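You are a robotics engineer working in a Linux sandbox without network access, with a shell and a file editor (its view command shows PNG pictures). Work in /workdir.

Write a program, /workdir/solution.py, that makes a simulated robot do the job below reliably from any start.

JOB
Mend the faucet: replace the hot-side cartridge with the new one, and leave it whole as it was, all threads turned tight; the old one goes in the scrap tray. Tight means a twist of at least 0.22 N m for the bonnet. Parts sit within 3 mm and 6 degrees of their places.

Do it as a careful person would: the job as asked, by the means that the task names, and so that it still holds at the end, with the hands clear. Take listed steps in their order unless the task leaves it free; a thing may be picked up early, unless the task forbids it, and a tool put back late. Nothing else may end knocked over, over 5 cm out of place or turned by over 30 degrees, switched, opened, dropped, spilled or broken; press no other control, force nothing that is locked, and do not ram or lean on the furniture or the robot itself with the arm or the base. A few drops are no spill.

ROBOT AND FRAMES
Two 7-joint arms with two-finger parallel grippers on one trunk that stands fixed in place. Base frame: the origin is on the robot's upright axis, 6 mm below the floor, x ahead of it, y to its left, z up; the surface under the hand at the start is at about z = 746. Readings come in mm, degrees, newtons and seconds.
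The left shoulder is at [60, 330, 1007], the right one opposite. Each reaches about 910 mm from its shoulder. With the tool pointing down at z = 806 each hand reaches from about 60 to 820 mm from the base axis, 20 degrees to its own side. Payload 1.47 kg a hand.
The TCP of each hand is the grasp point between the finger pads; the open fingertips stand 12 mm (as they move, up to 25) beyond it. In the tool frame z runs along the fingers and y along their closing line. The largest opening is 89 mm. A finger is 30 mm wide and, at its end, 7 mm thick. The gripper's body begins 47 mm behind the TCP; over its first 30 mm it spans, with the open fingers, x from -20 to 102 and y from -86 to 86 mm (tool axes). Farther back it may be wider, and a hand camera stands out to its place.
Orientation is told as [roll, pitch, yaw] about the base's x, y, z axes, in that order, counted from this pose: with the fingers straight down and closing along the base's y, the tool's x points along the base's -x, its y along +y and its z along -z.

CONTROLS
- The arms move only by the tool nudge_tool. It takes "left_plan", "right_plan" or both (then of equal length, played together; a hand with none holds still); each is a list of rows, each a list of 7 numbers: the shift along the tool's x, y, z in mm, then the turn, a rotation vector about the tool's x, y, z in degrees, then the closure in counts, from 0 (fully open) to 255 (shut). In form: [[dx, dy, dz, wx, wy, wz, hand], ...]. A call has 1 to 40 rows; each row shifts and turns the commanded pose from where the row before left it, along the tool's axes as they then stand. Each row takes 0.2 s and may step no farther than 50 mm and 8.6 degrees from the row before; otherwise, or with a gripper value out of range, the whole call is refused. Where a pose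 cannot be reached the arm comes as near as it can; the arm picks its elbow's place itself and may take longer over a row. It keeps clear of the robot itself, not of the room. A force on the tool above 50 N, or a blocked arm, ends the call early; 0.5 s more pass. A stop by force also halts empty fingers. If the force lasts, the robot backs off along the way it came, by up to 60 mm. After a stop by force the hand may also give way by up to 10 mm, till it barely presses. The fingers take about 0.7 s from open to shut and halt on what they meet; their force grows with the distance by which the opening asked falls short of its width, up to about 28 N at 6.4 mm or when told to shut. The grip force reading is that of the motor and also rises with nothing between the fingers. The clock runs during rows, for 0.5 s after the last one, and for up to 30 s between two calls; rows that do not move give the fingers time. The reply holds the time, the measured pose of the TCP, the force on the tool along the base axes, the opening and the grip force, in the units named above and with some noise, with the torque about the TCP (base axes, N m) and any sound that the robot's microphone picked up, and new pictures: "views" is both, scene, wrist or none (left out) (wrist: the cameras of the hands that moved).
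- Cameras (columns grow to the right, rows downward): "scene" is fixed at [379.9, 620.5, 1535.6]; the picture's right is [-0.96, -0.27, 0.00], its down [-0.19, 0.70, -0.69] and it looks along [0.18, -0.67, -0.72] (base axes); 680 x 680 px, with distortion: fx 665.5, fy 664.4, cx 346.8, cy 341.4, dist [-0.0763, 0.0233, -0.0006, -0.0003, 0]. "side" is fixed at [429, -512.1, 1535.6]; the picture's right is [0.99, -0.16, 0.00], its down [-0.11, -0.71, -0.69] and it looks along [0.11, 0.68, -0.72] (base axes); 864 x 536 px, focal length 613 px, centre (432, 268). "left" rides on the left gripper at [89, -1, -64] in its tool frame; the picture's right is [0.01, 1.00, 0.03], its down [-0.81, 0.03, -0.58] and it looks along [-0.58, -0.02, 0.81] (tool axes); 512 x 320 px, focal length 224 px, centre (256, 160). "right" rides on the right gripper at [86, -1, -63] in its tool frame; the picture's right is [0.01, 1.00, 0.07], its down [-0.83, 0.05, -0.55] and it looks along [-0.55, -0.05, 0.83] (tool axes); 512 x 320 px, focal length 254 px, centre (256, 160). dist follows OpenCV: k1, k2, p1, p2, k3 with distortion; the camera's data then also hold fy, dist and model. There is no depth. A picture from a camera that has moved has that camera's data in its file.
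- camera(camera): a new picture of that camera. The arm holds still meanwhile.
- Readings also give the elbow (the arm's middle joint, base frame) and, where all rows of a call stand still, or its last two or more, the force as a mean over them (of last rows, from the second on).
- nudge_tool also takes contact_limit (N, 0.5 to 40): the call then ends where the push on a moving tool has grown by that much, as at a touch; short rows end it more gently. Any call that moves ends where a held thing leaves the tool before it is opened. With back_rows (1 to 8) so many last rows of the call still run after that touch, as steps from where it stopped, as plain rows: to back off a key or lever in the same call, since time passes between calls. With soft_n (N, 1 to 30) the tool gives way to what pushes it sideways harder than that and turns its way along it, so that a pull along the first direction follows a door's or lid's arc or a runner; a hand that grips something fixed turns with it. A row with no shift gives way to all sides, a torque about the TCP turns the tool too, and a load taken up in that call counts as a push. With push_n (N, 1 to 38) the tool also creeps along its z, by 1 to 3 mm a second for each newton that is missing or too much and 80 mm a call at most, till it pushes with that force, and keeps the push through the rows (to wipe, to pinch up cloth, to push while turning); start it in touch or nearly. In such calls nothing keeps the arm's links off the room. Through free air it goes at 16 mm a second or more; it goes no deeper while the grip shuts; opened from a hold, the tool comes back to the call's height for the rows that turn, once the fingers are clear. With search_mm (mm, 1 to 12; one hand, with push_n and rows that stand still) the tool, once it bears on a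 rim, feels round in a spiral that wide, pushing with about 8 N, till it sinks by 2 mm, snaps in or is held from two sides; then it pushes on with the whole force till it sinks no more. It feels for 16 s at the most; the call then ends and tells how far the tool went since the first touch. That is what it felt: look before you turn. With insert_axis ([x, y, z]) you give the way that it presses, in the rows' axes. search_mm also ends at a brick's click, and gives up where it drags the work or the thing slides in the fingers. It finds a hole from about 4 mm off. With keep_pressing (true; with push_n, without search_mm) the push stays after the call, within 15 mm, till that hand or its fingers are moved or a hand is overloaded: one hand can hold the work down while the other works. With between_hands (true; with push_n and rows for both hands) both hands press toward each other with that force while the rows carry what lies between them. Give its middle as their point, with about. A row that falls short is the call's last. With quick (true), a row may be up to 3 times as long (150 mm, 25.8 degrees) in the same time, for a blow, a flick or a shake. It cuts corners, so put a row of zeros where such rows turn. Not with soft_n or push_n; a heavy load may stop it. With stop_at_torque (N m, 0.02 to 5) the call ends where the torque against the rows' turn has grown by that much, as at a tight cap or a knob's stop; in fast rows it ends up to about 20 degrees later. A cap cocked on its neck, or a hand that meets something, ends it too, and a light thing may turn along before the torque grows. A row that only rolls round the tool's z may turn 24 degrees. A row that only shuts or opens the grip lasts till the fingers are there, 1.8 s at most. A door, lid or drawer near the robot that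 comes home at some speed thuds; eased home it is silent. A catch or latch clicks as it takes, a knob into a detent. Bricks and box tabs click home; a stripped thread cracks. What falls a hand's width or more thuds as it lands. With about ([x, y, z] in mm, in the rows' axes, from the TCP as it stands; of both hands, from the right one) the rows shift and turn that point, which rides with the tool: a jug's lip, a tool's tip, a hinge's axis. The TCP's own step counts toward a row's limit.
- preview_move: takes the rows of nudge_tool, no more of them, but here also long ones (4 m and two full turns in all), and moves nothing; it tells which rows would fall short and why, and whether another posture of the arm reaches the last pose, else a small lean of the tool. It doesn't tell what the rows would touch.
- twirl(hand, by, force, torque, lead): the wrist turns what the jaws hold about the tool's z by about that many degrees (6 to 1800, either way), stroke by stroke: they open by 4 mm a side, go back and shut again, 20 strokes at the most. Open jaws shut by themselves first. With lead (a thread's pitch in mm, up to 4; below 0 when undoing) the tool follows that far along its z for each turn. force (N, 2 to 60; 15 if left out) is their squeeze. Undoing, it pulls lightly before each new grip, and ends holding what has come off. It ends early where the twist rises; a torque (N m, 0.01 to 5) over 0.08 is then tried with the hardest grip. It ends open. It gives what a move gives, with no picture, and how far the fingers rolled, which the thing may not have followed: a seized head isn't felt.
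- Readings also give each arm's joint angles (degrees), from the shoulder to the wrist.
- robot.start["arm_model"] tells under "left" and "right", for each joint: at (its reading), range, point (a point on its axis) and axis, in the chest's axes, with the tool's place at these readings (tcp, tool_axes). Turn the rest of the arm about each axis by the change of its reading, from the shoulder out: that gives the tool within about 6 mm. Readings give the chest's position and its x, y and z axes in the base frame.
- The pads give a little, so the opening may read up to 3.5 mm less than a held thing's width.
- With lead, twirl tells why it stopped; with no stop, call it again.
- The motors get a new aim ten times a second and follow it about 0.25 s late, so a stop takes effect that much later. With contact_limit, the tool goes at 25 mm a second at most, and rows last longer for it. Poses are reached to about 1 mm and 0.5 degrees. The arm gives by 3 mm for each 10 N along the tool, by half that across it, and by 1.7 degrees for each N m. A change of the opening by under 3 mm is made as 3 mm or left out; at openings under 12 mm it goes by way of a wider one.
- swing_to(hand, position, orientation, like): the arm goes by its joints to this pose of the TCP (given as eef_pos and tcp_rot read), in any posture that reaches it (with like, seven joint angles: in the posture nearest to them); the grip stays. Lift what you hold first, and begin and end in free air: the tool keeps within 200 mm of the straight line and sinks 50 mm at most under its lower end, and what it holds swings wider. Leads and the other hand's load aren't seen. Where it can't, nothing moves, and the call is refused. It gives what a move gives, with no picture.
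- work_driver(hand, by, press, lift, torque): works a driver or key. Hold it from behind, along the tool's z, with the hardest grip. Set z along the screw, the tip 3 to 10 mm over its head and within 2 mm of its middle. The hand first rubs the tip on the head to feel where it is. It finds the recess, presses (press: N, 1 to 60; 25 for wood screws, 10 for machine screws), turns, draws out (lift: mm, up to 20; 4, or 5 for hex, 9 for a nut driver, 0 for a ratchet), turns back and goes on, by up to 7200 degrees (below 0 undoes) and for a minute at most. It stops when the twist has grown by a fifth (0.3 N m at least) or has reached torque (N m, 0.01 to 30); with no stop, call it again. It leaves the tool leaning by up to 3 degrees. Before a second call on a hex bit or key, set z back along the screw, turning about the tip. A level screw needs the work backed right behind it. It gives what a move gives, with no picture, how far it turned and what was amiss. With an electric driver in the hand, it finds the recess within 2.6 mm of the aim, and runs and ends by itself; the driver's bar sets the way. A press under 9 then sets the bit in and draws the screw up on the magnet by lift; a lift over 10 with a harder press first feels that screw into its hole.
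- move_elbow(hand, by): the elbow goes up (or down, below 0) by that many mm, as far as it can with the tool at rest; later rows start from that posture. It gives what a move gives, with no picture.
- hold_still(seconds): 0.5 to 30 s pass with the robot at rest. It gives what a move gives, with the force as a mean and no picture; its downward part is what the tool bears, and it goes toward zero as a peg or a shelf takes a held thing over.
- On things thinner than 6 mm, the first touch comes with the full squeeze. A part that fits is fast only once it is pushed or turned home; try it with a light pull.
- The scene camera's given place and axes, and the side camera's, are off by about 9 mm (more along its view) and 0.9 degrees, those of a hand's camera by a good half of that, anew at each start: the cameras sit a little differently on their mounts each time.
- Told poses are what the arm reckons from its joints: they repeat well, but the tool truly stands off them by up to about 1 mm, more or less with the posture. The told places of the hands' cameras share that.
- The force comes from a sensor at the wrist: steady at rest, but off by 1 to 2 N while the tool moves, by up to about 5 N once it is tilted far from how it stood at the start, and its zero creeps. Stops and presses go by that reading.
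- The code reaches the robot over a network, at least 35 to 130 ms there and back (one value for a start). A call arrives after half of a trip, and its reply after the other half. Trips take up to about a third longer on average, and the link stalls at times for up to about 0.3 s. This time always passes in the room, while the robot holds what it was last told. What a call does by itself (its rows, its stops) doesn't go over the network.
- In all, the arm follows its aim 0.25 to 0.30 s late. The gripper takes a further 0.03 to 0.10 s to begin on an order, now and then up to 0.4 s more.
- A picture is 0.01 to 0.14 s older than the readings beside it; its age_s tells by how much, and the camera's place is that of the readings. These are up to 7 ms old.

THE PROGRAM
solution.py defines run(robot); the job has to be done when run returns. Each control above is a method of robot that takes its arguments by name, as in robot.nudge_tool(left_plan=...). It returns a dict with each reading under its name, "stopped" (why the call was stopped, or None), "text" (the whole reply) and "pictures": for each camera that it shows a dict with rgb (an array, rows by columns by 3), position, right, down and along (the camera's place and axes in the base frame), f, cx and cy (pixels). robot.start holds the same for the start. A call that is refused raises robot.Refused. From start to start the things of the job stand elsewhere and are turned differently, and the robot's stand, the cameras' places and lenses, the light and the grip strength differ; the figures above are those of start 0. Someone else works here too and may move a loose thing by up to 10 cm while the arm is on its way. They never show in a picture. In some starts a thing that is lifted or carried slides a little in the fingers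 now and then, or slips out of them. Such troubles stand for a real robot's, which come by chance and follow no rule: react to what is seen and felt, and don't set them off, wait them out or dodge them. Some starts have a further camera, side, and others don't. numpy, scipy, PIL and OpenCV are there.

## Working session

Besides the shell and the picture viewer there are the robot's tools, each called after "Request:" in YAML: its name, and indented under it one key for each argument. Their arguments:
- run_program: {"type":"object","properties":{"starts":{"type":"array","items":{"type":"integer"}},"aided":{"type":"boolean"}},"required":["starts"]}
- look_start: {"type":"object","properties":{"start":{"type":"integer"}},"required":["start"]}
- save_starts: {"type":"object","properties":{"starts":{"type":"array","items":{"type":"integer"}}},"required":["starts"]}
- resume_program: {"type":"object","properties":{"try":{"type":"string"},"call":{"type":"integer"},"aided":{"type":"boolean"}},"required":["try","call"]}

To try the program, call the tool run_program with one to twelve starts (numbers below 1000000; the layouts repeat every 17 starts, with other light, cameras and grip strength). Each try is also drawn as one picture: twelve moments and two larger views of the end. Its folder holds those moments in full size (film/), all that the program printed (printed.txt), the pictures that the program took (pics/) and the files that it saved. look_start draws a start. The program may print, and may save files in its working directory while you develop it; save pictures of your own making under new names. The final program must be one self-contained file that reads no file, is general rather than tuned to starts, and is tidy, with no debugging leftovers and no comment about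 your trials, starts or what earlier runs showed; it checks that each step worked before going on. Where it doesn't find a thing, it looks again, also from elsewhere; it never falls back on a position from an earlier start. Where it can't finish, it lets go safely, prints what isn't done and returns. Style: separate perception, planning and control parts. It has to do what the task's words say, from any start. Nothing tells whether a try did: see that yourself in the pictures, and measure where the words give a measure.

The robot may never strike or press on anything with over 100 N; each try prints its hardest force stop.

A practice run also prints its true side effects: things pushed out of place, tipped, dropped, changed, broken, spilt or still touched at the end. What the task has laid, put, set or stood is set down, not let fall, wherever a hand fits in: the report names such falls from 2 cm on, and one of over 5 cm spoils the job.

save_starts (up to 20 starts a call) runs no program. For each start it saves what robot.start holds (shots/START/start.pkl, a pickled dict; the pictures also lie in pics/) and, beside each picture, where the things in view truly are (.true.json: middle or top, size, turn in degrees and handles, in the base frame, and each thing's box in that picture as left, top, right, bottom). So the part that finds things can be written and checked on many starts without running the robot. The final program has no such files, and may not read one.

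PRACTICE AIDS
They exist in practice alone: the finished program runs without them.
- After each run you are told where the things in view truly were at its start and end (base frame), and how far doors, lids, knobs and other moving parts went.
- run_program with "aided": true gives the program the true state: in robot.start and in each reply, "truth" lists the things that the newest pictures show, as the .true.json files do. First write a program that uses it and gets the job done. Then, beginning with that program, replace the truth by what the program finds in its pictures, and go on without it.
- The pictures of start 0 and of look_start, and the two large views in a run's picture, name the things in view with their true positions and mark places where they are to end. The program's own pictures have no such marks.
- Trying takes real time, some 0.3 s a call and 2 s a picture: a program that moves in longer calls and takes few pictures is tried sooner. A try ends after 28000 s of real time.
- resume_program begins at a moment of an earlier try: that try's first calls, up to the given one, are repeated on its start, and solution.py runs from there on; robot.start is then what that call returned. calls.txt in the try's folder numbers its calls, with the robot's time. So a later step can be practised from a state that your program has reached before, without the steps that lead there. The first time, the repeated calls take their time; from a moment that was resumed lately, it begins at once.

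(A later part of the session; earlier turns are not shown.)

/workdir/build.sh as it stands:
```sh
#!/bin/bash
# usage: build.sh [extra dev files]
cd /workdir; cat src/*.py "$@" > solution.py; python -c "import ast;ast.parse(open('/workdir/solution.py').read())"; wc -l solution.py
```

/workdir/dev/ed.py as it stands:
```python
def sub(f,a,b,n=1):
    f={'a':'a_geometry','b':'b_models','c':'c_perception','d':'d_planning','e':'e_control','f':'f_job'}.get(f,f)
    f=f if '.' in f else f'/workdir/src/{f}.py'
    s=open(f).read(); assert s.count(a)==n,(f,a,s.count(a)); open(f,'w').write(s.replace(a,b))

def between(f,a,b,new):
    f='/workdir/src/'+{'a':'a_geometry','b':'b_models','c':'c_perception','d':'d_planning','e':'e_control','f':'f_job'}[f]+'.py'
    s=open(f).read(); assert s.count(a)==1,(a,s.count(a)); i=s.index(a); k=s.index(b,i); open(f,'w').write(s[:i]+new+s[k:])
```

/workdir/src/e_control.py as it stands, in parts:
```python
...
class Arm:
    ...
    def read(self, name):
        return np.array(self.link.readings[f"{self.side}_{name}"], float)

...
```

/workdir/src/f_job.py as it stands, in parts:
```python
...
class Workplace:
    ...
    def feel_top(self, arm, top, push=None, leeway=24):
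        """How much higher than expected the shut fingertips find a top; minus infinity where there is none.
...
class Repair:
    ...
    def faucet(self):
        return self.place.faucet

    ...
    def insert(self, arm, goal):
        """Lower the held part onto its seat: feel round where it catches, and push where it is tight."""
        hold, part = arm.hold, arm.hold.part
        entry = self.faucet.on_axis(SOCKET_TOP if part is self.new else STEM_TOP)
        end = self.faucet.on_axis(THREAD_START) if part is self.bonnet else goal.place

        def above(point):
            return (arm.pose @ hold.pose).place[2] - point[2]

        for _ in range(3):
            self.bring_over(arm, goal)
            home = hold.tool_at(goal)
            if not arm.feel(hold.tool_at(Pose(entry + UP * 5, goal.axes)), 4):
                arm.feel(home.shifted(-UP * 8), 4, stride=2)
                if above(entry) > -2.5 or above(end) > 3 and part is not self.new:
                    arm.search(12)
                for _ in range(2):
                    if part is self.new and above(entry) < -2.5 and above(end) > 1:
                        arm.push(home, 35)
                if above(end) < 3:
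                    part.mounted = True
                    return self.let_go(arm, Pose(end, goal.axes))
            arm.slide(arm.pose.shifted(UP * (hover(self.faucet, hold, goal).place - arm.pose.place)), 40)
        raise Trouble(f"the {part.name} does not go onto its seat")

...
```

```bash
cd /workdir && cat src/d_planning.py
```

```text
# ======================================================================================
# Planning
# ======================================================================================

CAMERA_PLACE = np.array([88.0, 0.0, -64.0])
FULL_OPENING = 88.8
GRIP_SLACKS = 26.0, 10.0
LEAST_GAP = 3.0


class Reach:
    """What one arm can reach, and how it gets there without passing the end of its wrist's roll."""

    def __init__(self, side):
        self.sign = 1 if side == "left" else -1
        self.shoulder = np.array([60.0, 330.0 * self.sign, 1007.0])

    def split(self, pose):
        """A pose as place, lean vector and roll; the wrist's range ends at rolls of 0 and 360."""
        lean = swing(-UP, pose.z)
        yaw = bearing(-turn(-lean) @ pose.axes[:, 0])
        return np.r_[pose.place, lean, self.sign * (yaw - bearing(pose.place - self.shoulder)) % 360]

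    def join(self, parts):
        yaw = bearing(parts[:3] - self.shoulder) + self.sign * parts[6]
        return Pose(parts[:3], turn(parts[3:6]) @ turn(UP * yaw) @ TOOL_DOWN)

    def stretch(self, pose):
        """The distance from the shoulder to the wrist."""
        x, y, z = pose.local(self.shoulder)
        return np.hypot(np.hypot(x, y) - 76, z + 247)

    def spare(self, pose):
        """How far a pose is from the limits of the arm's stretch and roll, and from the other, resting arm."""
        stretch = self.stretch(pose)
        from_other = apart(pose.apply([(0, 0, 0), (0, 0, -247)]), np.array([190, -400 * self.sign, 0])).min()
        return min(645 - stretch, stretch - 220, 160 - abs(self.split(pose)[6] - 180), from_other - 300)

    def raised(self, parts, z):
        """A split pose lifted to at least a height, and drawn in as far as the arm's length asks."""
        parts = np.r_[parts[:2], max(z, parts[2]), parts[3:]]
        parts[:3] -= 1.2 * max(self.stretch(self.join(parts)) - 645, 0) * level(bearing(parts[:3] - self.shoulder))
        return parts


# ---- Ways through free air ------------------------------------------------------------

def stops(way, stride, angle):
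    """Split poses along a way, no farther apart than a stride and an angle."""
    for start, end in zip(way, way[1:]):
        change = end - start
        count = int(np.ceil(np.hypot(np.linalg.norm(change[:3]) / stride, np.linalg.norm(change[3:]) / angle)))
        yield from np.linspace(start, end, count + 1)[1:]


def crossing(reach, first, last, detour, z):
    """Split poses from first to last by way of some points, at the height z but for ramps to higher ends."""
    way = np.linspace(first, last, len(detour) + 2)
    way[1:-1, :2] = detour[:, :2]
    for stop in [first, *stops(way, 33, 360)]:
        ramp = max(end[2] - 1.2 * max(apart(stop, end) - 65, 0) for end in (first, last))
        yield reach.raised(np.r_[stop[:2], ramp, stop[3:]], z)


def hazard(faucet, way, hold):
    """How bad a way is for a part that falls: worse the higher it is, and the nearer to the faucet."""
    places = np.array([way[0], *stops(way, 12, 2.5)])[:, :3]
    nearness = np.exp(-apart(places[:, None], faucet.balls[::3, :3]).min(axis=1) / 80)
    return (places[:, 2] - faucet.bench - hold.pose.place[2]) @ (0.15 + nearness)


def route(room, reach, start, goal, opening, hold):
    """A clear way between two split poses: up, across and down.

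    From under the spout or the like, it first steps aside. A part is carried low and round the faucet.
    """
    def gap(stop):
        return room.clearance(reach.join(stop), opening, hold)

    def needed(stop):
        """Near its ends a way may be as narrow as they are."""
        return min(25, *(min(0.7 * width, width - 1) + 0.2 * apart(stop, end) for end, width in ends))

    def is_clear(way):
        return all(gap(stop) >= needed(stop) for stop in stops(way, 12, 8))

    def foot_of_climb(end):
        steps = [(0, 0)] + list(product((25, 50, 90), range(0, 360, 45)))
        for foot in (end + np.r_[length * level(heading), 0, 0, 0, 0] for length, heading in steps):
            if reach.stretch(reach.join(foot)) <= max(645, reach.stretch(reach.join(end))):
                if is_clear([end, foot, reach.raised(foot, faucet.bench + 260)]):
                    return foot
        return end

    faucet = room.faucet
    ends = [(end, gap(end)) for end in (start, goal)]
    first, last = foot_of_climb(start), foot_of_climb(goal)
    lowest = max(min(start[2], goal[2]), faucet.bench + (0 if hold else 160))
    ways = [[start, first, *crossing(reach, first, last, detour, lowest + rise), last, goal]
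            for detour in faucet.detours(first, last)[:None if hold else 1] for rise in range(0, 325, 25)]
    for way in sorted(ways, key=lambda way: hazard(faucet, way, hold)) if hold else ways:
        if is_clear(way):
            return way
    raise Trouble("there is no clear way for the hand")


# ---- Where to look from ---------------------------------------------------------------

def aimed_at(target, distance, yaw, lean):
    """The tool's pose in which its camera has a target in the free middle of the picture."""
    return tool_pose(target, yaw, lean) @ Pose(-CAMERA_PLACE - distance * turn([0, -32, 0]) @ UP)


def viewpoints(room, reach, target, distance, count):
    """Poses from which the hand camera sees a target, from sides as different as possible."""
    around = target + 14 * np.vstack([level(np.arange(0, 360, 60.0)), UP])
    options, chosen = [], []
    for yaw, lean in product(range(0, 360, 20), (0, -20, 25)):
        pose = aimed_at(target, distance, yaw, lean)
        if reach.spare(pose) > 10 and pose.place[2] > room.faucet.bench + 95 and room.clearance(pose, FULL_OPENING) > 30:
            eye = pose.apply(CAMERA_PLACE)
            merit = 2 * in_sight(eye, around, room.balls).mean() - abs(lean) / 80 + min(reach.spare(pose), 80) / 400
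            options.append((pose, unit(eye - target), merit))
    while options and len(chosen) < count:
        totals = [merit + 2 * min([0.7] + [np.linalg.norm(side - other[1]) for other in chosen])
                  for _, side, merit in options]
        chosen.append(options.pop(np.argmax(totals)))
    return [option[0] for option in chosen]


# ---- How to take a part and where to leave it -----------------------------------------

@dataclass
class Hold:
    """A part between the fingers: its pose in the tool frame, its width there, and the opening that frees it.

    In a rough hold the part may turn as the fingers shut.
    """
    part: Thing
    pose: Pose
    width: float
    opening: float
    rough: bool = False

    @property
    def lean(self):
        """By how much the tool leans when the part is upright."""
        return np.copysign(180 - self.pose.tilt, self.pose.z[0])

    @property
    def is_straight(self):
        return abs(self.lean) < 0.5

    def tool_at(self, part_pose):
        return part_pose @ self.pose.inverse()


def pad_on(point, axes, lean, width, floor, least_share=0.0):
    """The tool's pose that has a point between the pads and keeps above a floor, or None.

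    The point lies at a share of the way from the TCP to the pads' edge.
    """
    pads = corners(finger_boxes(width)[[0, 4]])
    to_edge = axes @ [np.clip(-lean / 2, -15, 15), 0, fingertip(width)]
    share = max((point[2] + (pads @ axes[2]).min() - floor) / to_edge[2], least_share)
    return Pose(point - share * to_edge, axes) if share < 0.78 else None


def holds(part, pinch, slack=GRIP_SLACKS[0]):
    """The ways to take a part by a pinch as it stands or lies, with the fingers opened by some slack."""
    floor = part.foot + pinch.shoulder + 2.5
    for yaw, sign in product(pinch.yaws, (1, -1)):
        turned = part.pose @ Pose(np.zeros(3), turn(UP * yaw))
        point, closing = turned.apply(pinch.point), sign * turned.axes[:, 1]
        slope, slant = abs(closing[2]), turn(swing(level(bearing(closing)), closing))
        for lean in pinch.leans if slope < 0.3 else ():
            axes = slant @ tool_pose(point, bearing(closing) - 90, lean).axes
            tool = pad_on(point, axes, lean, pinch.width, floor + slope * slack / 2)
            if tool:
                yield Hold(part, tool.inverse() @ part.pose, pinch.width, min(pinch.width + slack, FULL_OPENING))


def rough_holds(part):
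    """Ways to take a part across any side with the fingertips, good only for moving it into the open."""
    outline, floor = part.pose.apply(part.shape.points), part.foot + 1.5
    for share, yaw, lean, cant in qmc.scale(qmc.Halton(4, scramble=False).random(12000),
                                            (0.1, 0, -40, -20), (0.95, 360, 88, 20)):
        point = part.pose.apply(UP * share * part.shape.height)
        axes = tool_pose(point, yaw, lean).axes @ turn([cant, 0, 0])
        x, y, z = ((outline - point) @ axes).T
        across = np.r_[-4, 4, y[(np.abs(x - np.clip(lean / 3, -10, 10)) < 21) & (z < 14)]]
        width, middle = np.ptp(across), point + axes[:, 1] * (across.min() + across.max()) / 2
        tool = pad_on(middle, axes, lean, width, floor + abs(cant) / 12, least_share=0.65)
        if tool and width + GRIP_SLACKS[-1] < FULL_OPENING:
            yield Hold(part, tool.inverse() @ part.pose, width, width + GRIP_SLACKS[-1], rough=True)


def way_out(faucet, pose):
    """The direction in which a hand draws back: straight up from the faucet, elsewhere more along itself."""
    return UP if apart(pose.place, faucet.hot) < 20 else unit(0.5 * UP - pose.z)


def hover(faucet, hold, part_pose):
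    """From where a hand goes straight to take or leave a part."""
    pose = hold.tool_at(part_pose)
    return pose.shifted(hold.part.lift * way_out(faucet, pose))


def ease(room, reach, hold, part_pose):
    """How well a hand can take or leave a part at a pose; minus infinity where it cannot."""
    pose, above = hold.tool_at(part_pose), hover(room.faucet, hold, part_pose)
    spare = min(reach.spare(pose), reach.spare(above))
    if spare < 0 or not room.off_floor(pose, finger_boxes(hold.width), 0.5):
        return -np.inf
    passes = [(Pose(place, pose.axes), hold.opening) for place in np.linspace(pose.place, above.place, 4)]
    gap = 25.0
    for hand in passes + [(above, hold.width, hold)]:
        gap = min(gap, room.clearance(*hand))
        if gap < LEAST_GAP:
            return -np.inf
    seen = in_sight(above.apply(CAMERA_PLACE), part_pose.apply(hold.part.shape.points[::20]), room.balls)
    return gap / 10 + min(spare, 50) / 50 + seen.mean() - (180 - pose.tilt) / 20


def best_goal(room, reach, hold, goals):
    """The pose among goals at which a held part is left most easily and with least turning, after its merit."""
    def roll(pose):
        return reach.split(hold.tool_at(pose))[6]

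    merits = [(ease(room, reach, hold, goal) - abs(roll(goal) - roll(hold.part.pose)) / 120, goal) for goal in goals]
    return max([(-np.inf, None)] + merits, key=itemgetter(0))


def best_carry(room, reach, candidates, goals):
    """The hold among some candidates and the goal that suit best, or None."""
    picks = [(ease(room, reach, hold, hold.part.pose), hold) for hold in candidates]
    plans = []
    for merit, hold in sorted(picks, key=itemgetter(0), reverse=True):
        if np.isinf(merit) or len(plans) == 6:
            break
        goal_merit, goal = best_goal(room, reach, hold, goals(hold))
        if goal:
            plans.append((merit + goal_merit, hold, goal))
    return max(plans, key=itemgetter(0))[1:] if plans else None


def plan_carry(room, reach, part, goals):
    """The hold and goal for the first pinch that will do, or None. goals(hold) gives the poses to choose from."""
    for pinch, slack in product(part.pinches if part.pose.tilt < 10 else part.spare_pinches, GRIP_SLACKS):
        allowed = [hold for hold in holds(part, pinch, slack) if hold.is_straight or not part.mounted or part.slides_out]
        plan = best_carry(room, reach, allowed, goals)
        if plan:
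            return plan
    return None


def plan_rough_carry(room, reach, part, goals):
    return None if part.mounted else best_carry(room, reach, rough_holds(part), goals)


def placings(spots, tilt, hold):
    """Poses in which a held part can be let go on some spots with a given tilt, the fingers level."""
    leans = {(hold.lean + sign * tilt + 180) % 360 - 180 for sign in (-1, 1) if not hold.rough}
    return [resting(hold.part.shape, tool_pose(spot, yaw, lean).axes @ hold.pose.axes, spot, spot[2])
            for lean in leans if -36 < lean < 66 for spot in spots for yaw in range(0, 360, 20)]


def layings(room, reach, spots, tilt, hold):
    """Poses in which a held part can be laid on its side, turned so that another grip can stand it up."""
    def can_stand_up(pose):
        lying = replace(hold.part, pose=pose)
        return any(np.isfinite(ease(room, reach, regrip, goal))
                   for pinch in lying.spare_pinches for regrip in holds(lying, pinch)
                   if -52 < regrip.lean < 82 and np.isfinite(ease(room, reach, regrip, pose))
                   for goal in placings(spots[:1], 15, regrip))

    return [pose for pose in placings(spots, tilt, hold)
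            if np.isfinite(ease(room, reach, hold, pose)) and can_stand_up(pose)]


def shiftings(spots, hold):
    """Poses on some spots in which a held part lies as it lay before, but for a turn about the upright."""
    return [resting(hold.part.shape, turn(UP * yaw) @ hold.part.pose.axes, spot, spot[2])
            for spot in spots for yaw in range(0, 360, 30)]


def seatings(hold):
    """The poses in which a part, held along its axis, fits its seat: a round one turned any way."""
    seat = hold.part.seat
    yaws = range(0, 360, 20) if hold.part.shape.period == 1 else [0]
    return [Pose(seat.place, turn(UP * yaw) @ seat.axes) for yaw in yaws if hold.is_straight]


def free_spots(room, bare, near):
    """A few bare points of the bench with room around them, as near to a point as possible."""
    spots = []
    for spot in sorted(bare, key=lambda point: apart(point, near)):
        roomy = (apart(room.solids[:, :3], spot) - room.solids[:, 3]).min() > 70
        if roomy and room.leaflet.local(spot)[0] < -120 and all(apart(spot, other) > 70 for other in spots):
            spots.append(spot)
    return spots[:4]
```

```bash
cd /workdir && cp -r src /tmp/src_v31 && cat > /tmp/e.py <<'EOF'
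exec(open('dev/ed.py').read())
sub('f','''        """Lower the held part onto its seat: feel round where it catches, and push where it is tight."""
''','''        """Lower the held part onto its seat: feel round where it catches, and push where it is tight.

        The handle only has to get onto the stem, as it is pressed home afterwards.
        """
''')
sub('f','''        def above(point):
            return (arm.pose @ hold.pose).place[2] - point[2]
''','''        def above(point):
            return (arm.pose @ hold.pose).place[2] - point[2]

        def has_entered():
            return above(entry) < -2.5
''')
sub('f','''                if above(entry) > -2.5 or above(end) > 3 and part is not self.new:
''','''                if not has_entered() or part is self.bonnet and above(end) > 3:
''')
sub('f','''                    if part is self.new and above(entry) < -2.5 and above(end) > 1:
''','''                    if part is self.new and has_entered() and above(end) > 1:
''')
sub('f','''                if above(end) < 3:
                    part.mounted''','''                if above(end) < 3 or part is self.handle and has_entered():
                    part.mounted''')
sub('f','''        for _ in range(2):
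            rise = self.place.feel_top(arm, self.faucet.hot, 38)
''','''        for _ in range(3):
            rise = self.place.feel_top(arm, self.faucet.hot, 38, leeway=32)
''')
EOF
python /tmp/e.py && ./build.sh dev/harness.py
```

```text
1935 solution.py
```

Request:
run_program:
  starts: [1004,1005,1006,1008,1009,1010,1011,1012]
  aided: true

```text
start 1004: the program ran to its end; ended at 564 s after 160 calls; force stops 1, the hardest at 52 N; side effects: none; picture: runs/039_start1004/film.png
truly, at the start (base frame, mm): new cartridge middle [431.0, 109.0, 786.0], turned 169.0 degrees; bonnet middle [694.0, 169.0, 883.0], turned 53.0 degrees; hot cross handle middle [694.0, 169.0, 921.0], turned -94.0 degrees; bonnet middle [680.0, -51.0, 882.0], turned -94.0 degrees; cold cross handle middle [680.0, -51.0, 921.0], turned -94.0 degrees; scrap dish top [582.0, -165.0, 753.0], turned -79.0 degrees
truly, at the end (base frame, mm): new cartridge middle [695.0, 169.0, 887.0], turned -170.0 degrees; bonnet middle [694.0, 169.0, 882.0], turned -108.0 degrees; hot cross handle middle [694.0, 169.0, 921.0], turned -92.0 degrees; bonnet middle [680.0, -51.0, 882.0], turned -94.0 degrees; cold cross handle middle [680.0, -51.0, 921.0], turned -94.0 degrees; hot-side cartridge middle [582.0, -167.0, 790.0], turned -118.0 degrees; scrap dish top [582.0, -165.0, 753.0], turned -79.0 degrees; dark slat middle [570.0, -515.0, 756.0], turned 177.0 degrees; dark slat middle [579.0, -472.0, 756.0], turned 176.0 degrees; dark slat middle [573.0, -564.0, 756.0], turned 176.0 degrees
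The faucet is mended. | END real 557 s cpu 70

start 1005: the program ran to its end; ended at 809 s after 207 calls; force stops 0; side effects: none; picture: runs/039_start1005/film.png
truly, at the start (base frame, mm): new cartridge middle [724.0, -32.0, 763.0], turned -143.0 degrees; bonnet middle [658.0, 94.0, 848.0], turned 126.0 degrees; hot cross handle middle [658.0, 94.0, 881.0], turned -92.0 degrees; bonnet middle [652.0, -97.0, 847.0], turned -92.0 degrees; cold cross handle middle [652.0, -97.0, 881.0], turned -92.0 degrees; scrap dish top [548.0, -210.0, 735.0], turned -73.0 degrees; scrap tray middle [548.0, -210.0, 742.0], turned -73.0 degrees
truly, at the end (base frame, mm): new cartridge middle [658.0, 94.0, 851.0], turned -139.0 degrees; bonnet middle [658.0, 94.0, 847.0], turned 108.0 degrees; hot cross handle middle [658.0, 94.0, 881.0], turned -91.0 degrees; bonnet middle [652.0, -97.0, 847.0], turned -92.0 degrees; cold cross handle middle [652.0, -97.0, 881.0], turned -92.0 degrees; hot-side cartridge middle [549.0, -212.0, 767.0], turned -133.0 degrees; scrap dish top [548.0, -210.0, 735.0], turned -73.0 degrees
 bonnet does not come off | The faucet is mended. | END real 738 s cpu 70

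start 1006: the program ran to its end; ended at 611 s after 169 calls; force stops 0; side effects: none; picture: runs/039_start1006/film.png
truly, at the start (base frame, mm): new cartridge middle [520.0, 214.0, 767.0], turned -90.0 degrees; bonnet middle [634.0, 160.0, 858.0], turned -13.0 degrees; hot cross handle middle [634.0, 160.0, 894.0], turned -90.0 degrees; bonnet middle [633.0, -47.0, 857.0], turned -90.0 degrees; cold cross handle middle [633.0, -47.0, 894.0], turned -90.0 degrees; scrap dish top [551.0, -177.0, 736.0], turned -76.0 degrees; dark slat middle [537.0, -646.0, 739.0], turned 176.0 degrees; dark slat middle [561.0, -572.0, 739.0], turned 180.0 degrees; dark slat middle [559.0, -501.0, 739.0], turned -168.0 degrees; dark slat middle [552.0, -445.0, 739.0], turned -175.0 degrees; dark slat middle [548.0, -373.0, 739.0], turned -171.0 degrees; slatted base middle [588.0, -773.0, 791.0], turned -90.0 degrees
truly, at the end (base frame, mm): new cartridge middle [635.0, 159.0, 861.0], turned -90.0 degrees; bonnet middle [634.0, 160.0, 857.0], turned -149.0 degrees; hot cross handle middle [634.0, 160.0, 894.0], turned -89.0 degrees; bonnet middle [633.0, -47.0, 857.0], turned -90.0 degrees; cold cross handle middle [633.0, -47.0, 894.0], turned -90.0 degrees; hot-side cartridge middle [552.0, -175.0, 771.0], turned -115.0 degrees; scrap dish top [551.0, -177.0, 736.0], turned -76.0 degrees; dark slat middle [552.0, -445.0, 739.0], turned -175.0 degrees; dark slat middle [559.0, -501.0, 739.0], turned -168.0 degrees; dark slat middle [548.0, -373.0, 739.0], turned -171.0 degrees
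The faucet is mended. | END real 602 s cpu 70

start 1008: the program ran to its end; ended at 639 s after 176 calls; force stops 1, the hardest at 52 N; side effects: none; picture: runs/039_start1008/film.png
truly, at the start (base frame, mm): new cartridge middle [685.0, 257.0, 784.0], turned -17.0 degrees; bonnet middle [704.0, 165.0, 875.0], turned -90.0 degrees; hot cross handle middle [704.0, 165.0, 912.0], turned -90.0 degrees; bonnet middle [703.0, -43.0, 875.0], turned -90.0 degrees; cold cross handle middle [703.0, -43.0, 912.0], turned -90.0 degrees; scrap dish top [597.0, -191.0, 754.0], turned -76.0 degrees; scrap tray middle [597.0, -191.0, 761.0], turned -76.0 degrees
truly, at the end (base frame, mm): new cartridge middle [705.0, 165.0, 879.0], turned -16.0 degrees; bonnet middle [704.0, 165.0, 875.0], turned -84.0 degrees; hot cross handle middle [704.0, 165.0, 912.0], turned -90.0 degrees; bonnet middle [703.0, -43.0, 875.0], turned -90.0 degrees; cold cross handle middle [703.0, -43.0, 912.0], turned -90.0 degrees; hot-side cartridge middle [599.0, -194.0, 789.0], turned -120.0 degrees; scrap dish top [597.0, -191.0, 754.0], turned -76.0 degrees
The faucet is mended. | END real 633 s cpu 76

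start 1009: the program ran to its end; ended at 555 s after 159 calls; force stops 0; side effects: none; picture: runs/039_start1009/film.png
truly, at the start (base frame, mm): new cartridge middle [613.0, 298.0, 776.0], turned 53.0 degrees; bonnet middle [677.0, 47.0, 871.0], turned 77.0 degrees; hot cross handle middle [677.0, 47.0, 908.0], turned -96.0 degrees; bonnet middle [654.0, -165.0, 870.0], turned -96.0 degrees; cold cross handle middle [654.0, -165.0, 908.0], turned -96.0 degrees; scrap dish top [528.0, -118.0, 745.0], turned -105.0 degrees; scrap tray middle [528.0, -118.0, 751.0], turned -105.0 degrees
truly, at the end (base frame, mm): new cartridge middle [677.0, 46.0, 874.0], turned 32.0 degrees; bonnet middle [677.0, 47.0, 870.0], turned 13.0 degrees; hot cross handle middle [677.0, 47.0, 908.0], turned -97.0 degrees; bonnet middle [654.0, -165.0, 870.0], turned -96.0 degrees; cold cross handle middle [654.0, -165.0, 908.0], turned -96.0 degrees; hot-side cartridge middle [528.0, -118.0, 780.0], turned -67.0 degrees; scrap dish top [528.0, -118.0, 745.0], turned -105.0 degrees; dark slat middle [537.0, -586.0, 748.0], turned 174.0 degrees; dark slat middle [532.0, -631.0, 748.0], turned 174.0 degrees; dark slat middle [587.0, -496.0, 748.0], turned -153.0 degrees
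The faucet is mended. | END real 565 s cpu 65

start 1010: the program ran to its end; ended at 703 s after 206 calls; force stops 0; side effects: none; picture: runs/039_start1010/film.png
truly, at the start (base frame, mm): new cartridge middle [561.0, 191.0, 775.0], turned -82.0 degrees; bonnet middle [655.0, 90.0, 860.0], turned 16.0 degrees; hot cross handle middle [655.0, 90.0, 895.0], turned -94.0 degrees; bonnet middle [643.0, -104.0, 860.0], turned -94.0 degrees; cold cross handle middle [643.0, -104.0, 895.0], turned -94.0 degrees; scrap dish top [552.0, -251.0, 746.0], turned -99.0 degrees
truly, at the end (base frame, mm): new cartridge middle [656.0, 90.0, 864.0], turned -77.0 degrees; bonnet middle [655.0, 90.0, 860.0], turned -5.0 degrees; hot cross handle middle [655.0, 90.0, 895.0], turned -94.0 degrees; bonnet middle [643.0, -104.0, 860.0], turned -94.0 degrees; cold cross handle middle [643.0, -104.0, 895.0], turned -94.0 degrees; scrap dish top [552.0, -251.0, 746.0], turned -99.0 degrees; dark slat middle [523.0, -437.0, 749.0], turned -142.0 degrees; dark slat middle [499.0, -594.0, 749.0], turned -172.0 degrees; dark slat middle [549.0, -539.0, 749.0], turned 176.0 degrees
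 handle slipped |  bonnet slipped |  fingers missed the bonnet | The faucet is mended. | END real 673 s cpu 113

start 1011: the program ran to its end; ended at 612 s after 172 calls; force stops 0; side effects: none; picture: runs/039_start1011/film.png
truly, at the start (base frame, mm): new cartridge middle [587.0, 182.0, 768.0], turned -18.0 degrees; bonnet middle [686.0, 119.0, 852.0], turned 24.0 degrees; hot cross handle middle [686.0, 119.0, 885.0], turned -84.0 degrees; bonnet middle [707.0, -69.0, 851.0], turned -84.0 degrees; cold cross handle middle [707.0, -69.0, 885.0], turned -84.0 degrees; scrap dish top [623.0, -210.0, 741.0], turned -67.0 degrees
truly, at the end (base frame, mm): new cartridge middle [687.0, 119.0, 855.0], turned -18.0 degrees; bonnet middle [686.0, 119.0, 851.0], turned 73.0 degrees; hot cross handle middle [686.0, 119.0, 885.0], turned -84.0 degrees; bonnet middle [707.0, -69.0, 851.0], turned -84.0 degrees; cold cross handle middle [707.0, -69.0, 885.0], turned -84.0 degrees; hot-side cartridge middle [625.0, -210.0, 772.0], turned -103.0 degrees; scrap dish top [623.0, -210.0, 741.0], turned -67.0 degrees
The faucet is mended. | END real 599 s cpu 73

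start 1012: the program ran to its end; ended at 622 s after 169 calls; force stops 0; side effects: none; picture: runs/039_start1012/film.png
truly, at the start (base frame, mm): new cartridge middle [523.0, 566.0, 774.0], turned -171.0 degrees; bonnet middle [685.0, 360.0, 863.0], turned -94.0 degrees; hot cross handle middle [685.0, 360.0, 900.0], turned -94.0 degrees; bonnet middle [670.0, 155.0, 863.0], turned -94.0 degrees; cold cross handle middle [670.0, 155.0, 900.0], turned -94.0 degrees; scrap dish top [563.0, 236.0, 743.0], turned 96.0 degrees; scrap tray middle [563.0, 236.0, 750.0], turned 96.0 degrees
truly, at the end (base frame, mm): new cartridge middle [684.0, 360.0, 868.0], turned 163.0 degrees; bonnet middle [685.0, 360.0, 863.0], turned -39.0 degrees; hot cross handle middle [685.0, 360.0, 900.0], turned -94.0 degrees; bonnet middle [670.0, 155.0, 863.0], turned -94.0 degrees; cold cross handle middle [670.0, 155.0, 900.0], turned -94.0 degrees; hot-side cartridge middle [564.0, 236.0, 778.0], turned -105.0 degrees; scrap dish top [563.0, 236.0, 743.0], turned 96.0 degrees; slatted base middle [579.0, -567.0, 798.0], turned -94.0 degrees; dark slat middle [571.0, -410.0, 747.0], turned 176.0 degrees; dark slat middle [565.0, -365.0, 747.0], turned 176.0 degrees
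The faucet is mended. | END real 609 s cpu 66
```

```bash
cd /workdir && for r in 039_start1004 039_start1008; do echo == $r; awk '/STEP press the handle/{f=1} f' runs/$r/log.txt | grep -v "pic\|\* " | cut -c1-260 | tail -32; done
```

```text
== 039_start1004
STEP press the handle on
#133 t505 reach_for>travel>set_opening left_p=1 [692.  182.1 964.7] [  0.2 -19.9 -80.2] F [-0.3 -0.3  0.4] Mz 0.04 w 88.9 j-7,97
#134 t511 reach_for>travel>sweep left_p=25 [586.9 318.6 816.2] [   0.3    0.1 -170.3] F [-0.5 -0.4  0. ] Mz 0.02 w 88.5 j-2,9
#136 t514 reach_for>slide>feel left_p=10 contac=5 [587.1 318.7 772.1] [   0.3    0.1 -170.3] F [-0.3 -0.2  0.4] Mz 0.03 w 88.9 j-2,9
      T ('hot c', [587, 319, 765], -81, 1)
      T ('hot c', [587, 318, 809], -81, 1)
#140 t521 bring_over>travel>sweep left_p=10 [694.5 169.1 973.4] [  0.   -0.1 178.6] F [-0.2 -0.3 -0.7] Mz 0.0 w 62.3 j2,13
      T ('hot c', [695, 169, 966], -92, 1)
#142 t523 fit>insert>feel left_p=6 contac=4 [694.  169.2 951.8] [  0.   -0.1 178.1] F [-0.4 -0.2 -0.6] Mz 0.02 w 62.3 j2,13
      T ('hot c', [694, 169, 944], -92, 1)
#143 t526 fit>insert>feel left_p=17 contac=4 [694.6 169.  930.6] [ -0.1   0.2 178.5] F [-0.4 -0.2  1.6] Mz 0.03 w 62.3 j2,13 TOUCH 15 
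      T ('hot c', [695, 169, 923], -92, 1)
#144 t527 let_go>release>set_opening left_p=1 [694.6 169.  930.5] [ -0.1   0.2 178.5] F [-0.4  0.   0.4] Mz 0.02 w 87.8 j2,13
      T ('hot c', [695, 169, 922], -92, 0)
#145 t530 let_go>slide>feel left_p=11 contac=8.0 [694.  169.2 974.9] [ -0.1   0.2 178.5] F [-0.5 -0.3  0.2] Mz 0.02 w 87.8 j2,13
#146 t532 feel_top>travel>set_opening left_p=1 [694.  169.1 975.5] [ -0.1   0.2 178.5] F [-0.4 -0.3  0.1] Mz 0.01 w 0.0 j2,13
#147 t533 feel_top>travel>sweep left_p=3 [694.5 169.  993.2] [ -0.1   0.2 178.5] F [-0.3 -0.2  0.2] Mz 0.02 w 0.0 j2,13
#148 t542 press_handle>feel_top>feel left_p=40 contac=38 [694.1 168.4 961.3] [  0.1   0.8 178.5] F [-12.9   3.6  34.7] Mz 0.0 w 0.0 j2,13 heard: snap
      T ('new c', [695, 169, 887], -170, 0) ('hot c', [694, 169, 921], -92, 0)
#149 t544 press_handle>feel_top>feel left_p=16 contac=38 [694.5 168.3 961.4] [  0.2   0.7 178.5] F [-1.6 -0.1  2.1] Mz 0.03 w 0.0 j2,13 stops so far: 1, the hardest at 52 N stopped in row 9 (left hand): the force on the tool passed its limit at 52 N (the readi
#150 t545 press_handle>feel_top>feel left_p=2 contac=40 [695.1 168.4 963.5] [  0.2   0.7 178.5] F [-0.5 -0.6  0.3] Mz 0.02 w 0.0 j2,13 stops so far: 1, the hardest at 52 N
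#151 t546 press_handle>feel_top>feel left_p=13 contac=3 [695.1 168.5 961.2] [  0.2   0.7 178.5] F [-0.2 -0.1  0.9] Mz 0.02 w 0.0 j2,13 stops so far: 1, the hardest at 52 N TOUCH 4 (
#152 t547 press_handle>feel_top>feel left_p=2 contac=40 [695.1 168.5 965.5] [  0.2   0.8 178.5] F [-0.3 -0.2  0.4] Mz 0.02 w 0.0 j2,13 stops so far: 1, the hardest at 52 N
#153 t549 feel_top>slide>feel left_p=7 contac=8.0 [694.9 169.2 993.2] [  0.   -0.2 178.5] F [ 0.  -0.1  0.4] Mz 0.02 w 0.0 j2,13 stops so far: 1, the hardest at 52 N
#154 t553 views_from>travel>sweep left_p=13 [ 693.   160.  1000.3] [  0.    0.  -99.8] F [-0.2 -0.2  0.3] Mz 0.02 w 0.0 j-10,92 stops so far: 1, the hardest at 52 N
#155 t554 views_from>travel>set_opening left_p=1 [ 693.1  160.1 1000.3] [  0.    0.  -99.8] F [-0.2 -0.3  0.4] Mz 0.02 w 88.9 j-10,92 stops so far: 1, the hardest at 52 N
#157 t558 views_from>travel>sweep left_p=16 [ 686.6  171.4 1000.4] [ -0.2   0.  159.8] F [-0.5 -0.1  0.1] Mz 0.02 w 88.9 j5,-4 stops so far: 1, the hardest at 52 N
The faucet is mended, and the old cartridge is in the scrap tray.
#159 t563 attempt>rest_arms>sweep left_p=19 [ 320.8  470.5 1106.7] [   0.1   -0.2 -157.5] F [-0.1 -0.1  0.3] Mz 0.03 w 88.9 j-10,1 stops so far: 1, the hardest at 52 N
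#160 t564 attempt>rest_arms>unwind positi=[320.8, 470.5, 1106.7] orient=[0.1, -0.2, -157.5] like=[0, 0, 0, 110, 0, 90, -5.8123707572735555] [ 320.7  470.3 1106.7] [   0.    -0.3 -157.5] F [-0.1 -0.1  0.6] Mz 0.02 w 88.9 j0,-6 stops so far: 1, the hardest at 52
END real 557 s cpu 70
== 039_start1008
STEP press the handle on
#149 t580 reach_for>travel>set_opening left_p=1 [686.6 194.  948.1] [ -0.2  24.8 119.7] F [0.4 0.2 0.1] Mz -0.03 w 84.0 j18,-62
#150 t584 reach_for>travel>sweep left_p=14 [501.8 298.6 818. ] [ 0.1  0.4 99.5] F [0.4 0.4 0.1] Mz 0.0 w 84.0 j14,-74
#152 t587 reach_for>slide>feel left_p=10 contac=5 [502.7 300.  773.1] [ -0.2   0.  100. ] F [0.2 0.2 0. ] Mz 0.01 w 84.0 j13,-70
      T ('hot c', [503, 299, 808], -80, 1)
#156 t595 bring_over>travel>sweep left_p=16 [703.1 164.1 966. ] [ 0.1 -0.4 89. ] F [ 0.5  0.2 -1.1] Mz 0.01 w 58.8 j16,-71
      T ('hot c', [704, 164, 957], -91, 1)
#158 t597 fit>insert>feel left_p=6 contac=4 [703.  163.6 943.2] [-0.3  0.3 89. ] F [ 0.4  0.2 -0.7] Mz 0.01 w 58.8 j17,-71
      T ('hot c', [704, 164, 934], -91, 0)
#159 t600 fit>insert>feel left_p=17 contac=4 [703.9 164.2 923. ] [-0.3  0.1 89.5] F [ 2.   1.1 -1.6] Mz 0.0 w 58.8 j16,-70 TOUCH 12 
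      T ('hot c', [704, 164, 913], -90, 0)
#160 t601 let_go>release>set_opening left_p=1 [703.8 163.3 924.3] [-0.3  0.2 89.5] F [0.6 0.  0.2] Mz 0.01 w 84.0 j16,-70
#161 t604 let_go>slide>feel left_p=10 contac=8.0 [703.4 164.7 968. ] [-0.3  0.1 89.5] F [ 0.4  0.  -0.1] Mz 0.0 w 84.0 j16,-71
#162 t605 feel_top>travel>set_opening left_p=1 [703.4 164.7 968.2] [-0.3  0.2 89.5] F [0.4 0.  0. ] Mz 0.0 w 0.0 j16,-71
#163 t607 feel_top>travel>sweep left_p=3 [703.1 163.7 984.4] [ 0.1  0.  89.1] F [0.6 0.3 0. ] Mz 0.01 w 0.0 j16,-71
#164 t615 press_handle>feel_top>feel left_p=40 contac=38 [703.9 163.4 951.6] [-1.   0.  89.7] F [-10.7   3.5  33.7] Mz 0.0 w 0.0 j16,-70 heard: snap
      T ('hot c', [705, 164, 912], -90, 2)
#165 t618 press_handle>feel_top>feel left_p=17 contac=38 [704.3 163.4 951.7] [-1.1  0.  89.7] F [-2.1  0.5  4.2] Mz 0.03 w 0.0 j16,-70 stops so far: 1, the hardest at 52 N stopped in row 9 (left hand): the force on the tool passed its limit at 52 N (the readin
      T ('hot c', [704, 164, 912], -90, 1)
#166 t619 press_handle>feel_top>feel left_p=2 contac=40 [705.2 163.2 954.5] [-1.3  0.1 89.7] F [0.4 0.  0.1] Mz 0.01 w 0.0 j16,-70 stops so far: 1, the hardest at 52 N
#167 t620 press_handle>feel_top>feel left_p=13 contac=3 [704.4 163.6 951.5] [-0.7 -0.1 89.7] F [0.2 0.3 1.2] Mz 0.01 w 0.0 j16,-70 stops so far: 1, the hardest at 52 N TOUCH 5 (
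      T ('hot c', [704, 165, 912], -90, 0)
#168 t622 press_handle>feel_top>feel left_p=2 contac=40 [705.1 163.3 955.6] [-0.8 -0.1 89.7] F [0.6 0.  0.1] Mz 0.01 w 0.0 j16,-70 stops so far: 1, the hardest at 52 N
#169 t624 feel_top>slide>feel left_p=7 contac=8.0 [702.6 163.8 983.9] [-0.2  0.3 89.2] F [0.5 0.2 0. ] Mz 0.0 w 0.0 j16,-71 stops so far: 1, the hardest at 52 N
#170 t627 views_from>travel>sweep left_p=12 [695.7 166.6 990.1] [ -0.1  -0.1 160. ] F [0.1 0.2 0.1] Mz 0.0 w 0.0 j5,-3 stops so far: 1, the hardest at 52 N
#171 t628 views_from>travel>set_opening left_p=1 [695.9 166.9 990.3] [ -0.1  -0.1 160. ] F [0.2 0.  0.2] Mz 0.01 w 88.8 j5,-4 stops so far: 1, the hardest at 52 N
#173 t632 views_from>travel>sweep left_p=16 [701.4 154.9 990.1] [   0.     0.2 -100. ] F [0.2 0.1 0.2] Mz 0.0 w 88.8 j-10,92 stops so far: 1, the hardest at 52 N
The faucet is mended, and the old cartridge is in the scrap tray.
#175 t637 attempt>rest_arms>sweep left_p=20 [ 320.1  470.2 1107.7] [ -0.1  -0.1 -56.3] F [0.6 0.  0.2] Mz 0.01 w 88.8 j-20,109 stops so far: 1, the hardest at 52 N
#176 t639 attempt>rest_arms>unwind positi=[320.1, 470.2, 1107.7] orient=[-0.1, -0.1, -56.3] like=[0, 0, 0, 110, 0, 90, 95.37420407725995] [ 320.2  470.4 1107.5] [ -0.2   0.  -56.5] F [0.3 0.  0.3] Mz 0.01 w 88.8 j2,93 stops so far: 1, the hardest at 52 N
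END real 633 s cpu 76
```

```bash
cd /workdir && awk '/STEP unscrew/{f=1} /STEP put the old/{f=0} f' runs/039_start1005/log.txt | grep -v "pic" | cut -c1-330 | head -90
```

```text
STEP unscrew the bonnet
#51 t153 reach_for>travel>set_opening left_p=1 [555.8 216.7 800.2] [  0.   -0.3 100. ] F [0.2 0.  0.2] Mz -0.01 w 65.2 j11,-62
#52 t156 reach_for>travel>sweep left_p=12 [658.1  94.  940.6] [ 0.2  0.1 60.3] F [ 0.  -0.2 -0.1] Mz 0.0 w 65.2 j19,-91
#53 t160 reach_for>slide>feel left_p=19 contac=5 [658.   94.4 855.5] [-0.1 -0.3 59.8] F [0.2 0.  0.5] Mz 0.0 w 65.2 j18,-90
      T ('bonne', [658, 94, 853], 37, 0)
      T ('hot-s', [658, 94, 851], -92, 0)
   * fit_in_hand [657.9  93.3 853.5] tilt0 yaw-90 s0.41 d[ 0.1  0.  -0.3] 0.0s
#56 t230 unscrew>slide>feel left_p=2 contac=8.0 [658.   93.3 862.1] [ -0.3   0.2 -30.1] F [-0.1 -0.2 -0.2] Mz -0.01 w 65.6 j-25,161
#57 t231 unscrew>grip>set_opening left_p=1 [657.9  93.3 862.1] [ -0.3   0.2 -30.1] F [ 0.  -0.2  0. ] Mz 0.0 w 40.0 j-25,161
#59 t234 unscrew>release>set_opening left_p=1 [658.   93.3 862.3] [ -0.3   0.2 -30.1] F [-0.2 -0.3 -0.1] Mz 0.0 w 65.6 j-25,161
#60 t235 unscrew>slide>feel left_p=2 contac=8.0 [657.9  93.3 862.1] [ -0.3   0.2 -30.1] F [-0.2 -0.3 -0.3] Mz -0.01 w 65.6 j-25,161
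      T ('bonne', [658, 94, 854], -143, 0)
   * fit_in_hand [658.4  93.5 854.6] tilt1 yaw160 s0.45 d[ 0.  -0.1 -0.6] 0.0s
#63 t277 unscrew>slide>feel left_p=2 contac=8.0 [658.4  93.6 863.5] [   0.2   -0.5 -139.6] F [ 0.  -0.4 -0.2] Mz -0.01 w 65.6 j-4,59
#64 t278 unscrew>grip>set_opening left_p=1 [658.7  93.6 862.5] [   0.2   -0.5 -139.6] F [-0.1 -0.1  0. ] Mz -0.01 w 40.4 j-4,59
#66 t281 unscrew>release>set_opening left_p=1 [658.8  93.6 862.5] [   0.2   -0.5 -139.6] F [-0.1 -0.2  0.1] Mz -0.01 w 65.6 j-4,59
#67 t282 unscrew>slide>feel left_p=2 contac=8.0 [658.7  93.6 862.4] [   0.2   -0.5 -139.6] F [ 0.  -0.3  0.1] Mz -0.01 w 65.6 j-4,59
      T ('bonne', [658, 94, 854], -32, 0)
   * fit_in_hand [658.2  93.2 854.2] tilt1 yaw161 s0.43 d[ 0.  -0.  -3.7] 0.0s
#70 t321 unscrew>slide>feel left_p=2 contac=8.0 [658.2  93.4 862.6] [   0.5   -0.9 -139.4] F [-0.2 -0.2  0.1] Mz -0.01 w 66.0 j-3,59
#71 t322 unscrew>grip>set_opening left_p=1 [658.1  93.6 862.6] [   0.4   -0.9 -139.3] F [-0.6  0.1  0.4] Mz -0.01 w 39.2 j-3,59
      T ('bonne', [658, 93, 854], -33, 0)
#73 t325 unscrew>release>set_opening left_p=1 [658.   93.5 862.6] [   0.5   -0.9 -139.4] F [-0.2 -0.4  0. ] Mz -0.01 w 65.6 j-3,59
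#74 t326 unscrew>slide>feel left_p=2 contac=8.0 [658.   93.5 862.6] [   0.5   -0.9 -139.4] F [-0.2 -0.3  0.3] Mz -0.01 w 65.6 j-3,59
      T ('bonne', [658, 94, 854], 78, 0)
   * fit_in_hand [658.1  93.9 854.7] tilt1 yaw160 s0.35 d[ 0.  -0.  -0.5] 0.0s
#77 t358 unscrew>slide>feel left_p=2 contac=8.0 [658.2  94.1 863.5] [   0.5   -1.1 -140.5] F [-0.1 -0.7  0. ] Mz -0.02 w 65.2 j-3,58
#78 t360 unscrew>grip>set_opening left_p=1 [658.5  93.7 863.6] [   0.6   -1.  -140.5] F [ 1.4 -2.   0.2] Mz -0.01 w 40.0 j-3,58
#80 t362 unscrew>release>set_opening left_p=1 [658.5  93.9 863.5] [   0.5   -1.  -140.5] F [-0.3 -0.4  0.1] Mz -0.01 w 65.6 j-3,58
#81 t363 unscrew>slide>feel left_p=2 contac=8.0 [658.5  93.9 863.5] [   0.5   -1.  -140.5] F [-0.1 -0.3  0. ] Mz -0.01 w 65.6 j-3,58
      T ('bonne', [658, 94, 854], -173, 0)
   * fit_in_hand [659.3  94.  854.3] tilt1 yaw160 s0.39 d[-0.   0.  -2.7] 0.0s
#84 t395 unscrew>slide>feel left_p=2 contac=8.0 [659.4  94.2 862.4] [   0.1   -1.3 -139.5] F [-0.2 -0.3  0.1] Mz -0.02 w 65.6 j-3,59
#85 t396 unscrew>grip>set_opening left_p=1 [659.4  94.2 862.5] [   0.1   -1.3 -139.5] F [-0.3 -0.6  0.4] Mz -0.02 w 40.4 j-3,59
#87 t399 unscrew>release>set_opening left_p=1 [659.4  94.2 862.5] [   0.1   -1.3 -139.5] F [-0.1 -0.2  0.3] Mz -0.01 w 65.6 j-3,59
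#88 t400 unscrew>slide>feel left_p=2 contac=8.0 [659.3  94.2 862.4] [   0.1   -1.3 -139.5] F [-0.1 -0.3  0.3] Mz -0.02 w 65.6 j-3,59
TROUBLE the bonnet does not come off
#89 t404 attempt>recover>feel left_p=17 contac=40 [659.6  94.2 940. ] [   0.1   -1.3 -139.5] F [-0.1 -0.3  0. ] Mz -0.02 w 65.6 j-3,60
STEP unscrew the bonnet
#90 t409 reach_for>travel>sweep left_p=16 [659.4  93.9 947.8] [  1.2  -0.2 115.4] F [ 0.1 -0.4  0.2] Mz -0.01 w 65.6 j13,-39
#91 t413 reach_for>slide>feel left_p=18 contac=5 [659.6  93.9 862.8] [  1.3   0.2 115.4] F [-0.1 -0.3  0.2] Mz -0.01 w 65.6 j13,-38
      T ('bonne', [659, 94, 860], 38, 2)
   * fit_in_hand [658.6  93.8 859.7] tilt1 yaw11 s0.37 d[ 0.   0.  -0.1] 0.0s
      T ('bonne', [659, 94, 859], 38, 2)
   * refine [658.6  94.1 859.7] tilt1 yaw11 s0.38 d[-0.1  0.3 -0. ] 0.0s
      T ('bonne', [659, 93, 945], 38, 2)
#97 t432 bring_over>travel>sweep left_p=16 [454.9 237.6 841.8] [  0.   -0.2 -79.9] F [ 0.  -0.4 -1. ] Mz -0.02 w 39.6 j-28,113
      T ('bonne', [455, 238, 833], -7, 1)
   * fit_in_hand [455.1 237.7 833.6] tilt0 yaw-35 s0.55 d[-0.  -0.   0.3] 0.0s
#99 t436 put_aside>set_down>feel left_p=16 contac=4 [454.8 236.8 771.6] [  0.   -0.2 -79.8] F [ 0.1 -0.1 -1.1] Mz -0.01 w 39.6 j-25,105
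      T ('bonne', [455, 237, 763], -7, 1)
#100 t439 put_aside>set_down>feel left_p=31 contac=3.5 [455.1 236.9 757. ] [  0.1  -0.7 -80.3] F [-0.3 -0.1  0.1] Mz -0.01 w 39.2 j-23,102 TOUCH 12 
      T ('bonne', [455, 237, 749], -7, 1)
#101 t440 let_go>release>set_opening left_p=1 [455.2 236.9 757. ] [  0.1  -0.7 -80.3] F [-0.1 -0.3  0.4] Mz -0.02 w 66.0 j-23,102
      T ('bonne', [455, 237, 748], -7, 0)
#102 t445 let_go>slide>feel left_p=19 contac=8.0 [454.5 237.3 841.6] [  0.1  -0.7 -80.3] F [-0.1 -0.2  0.3] Mz -0.02 w 66.0 j-26,112
```

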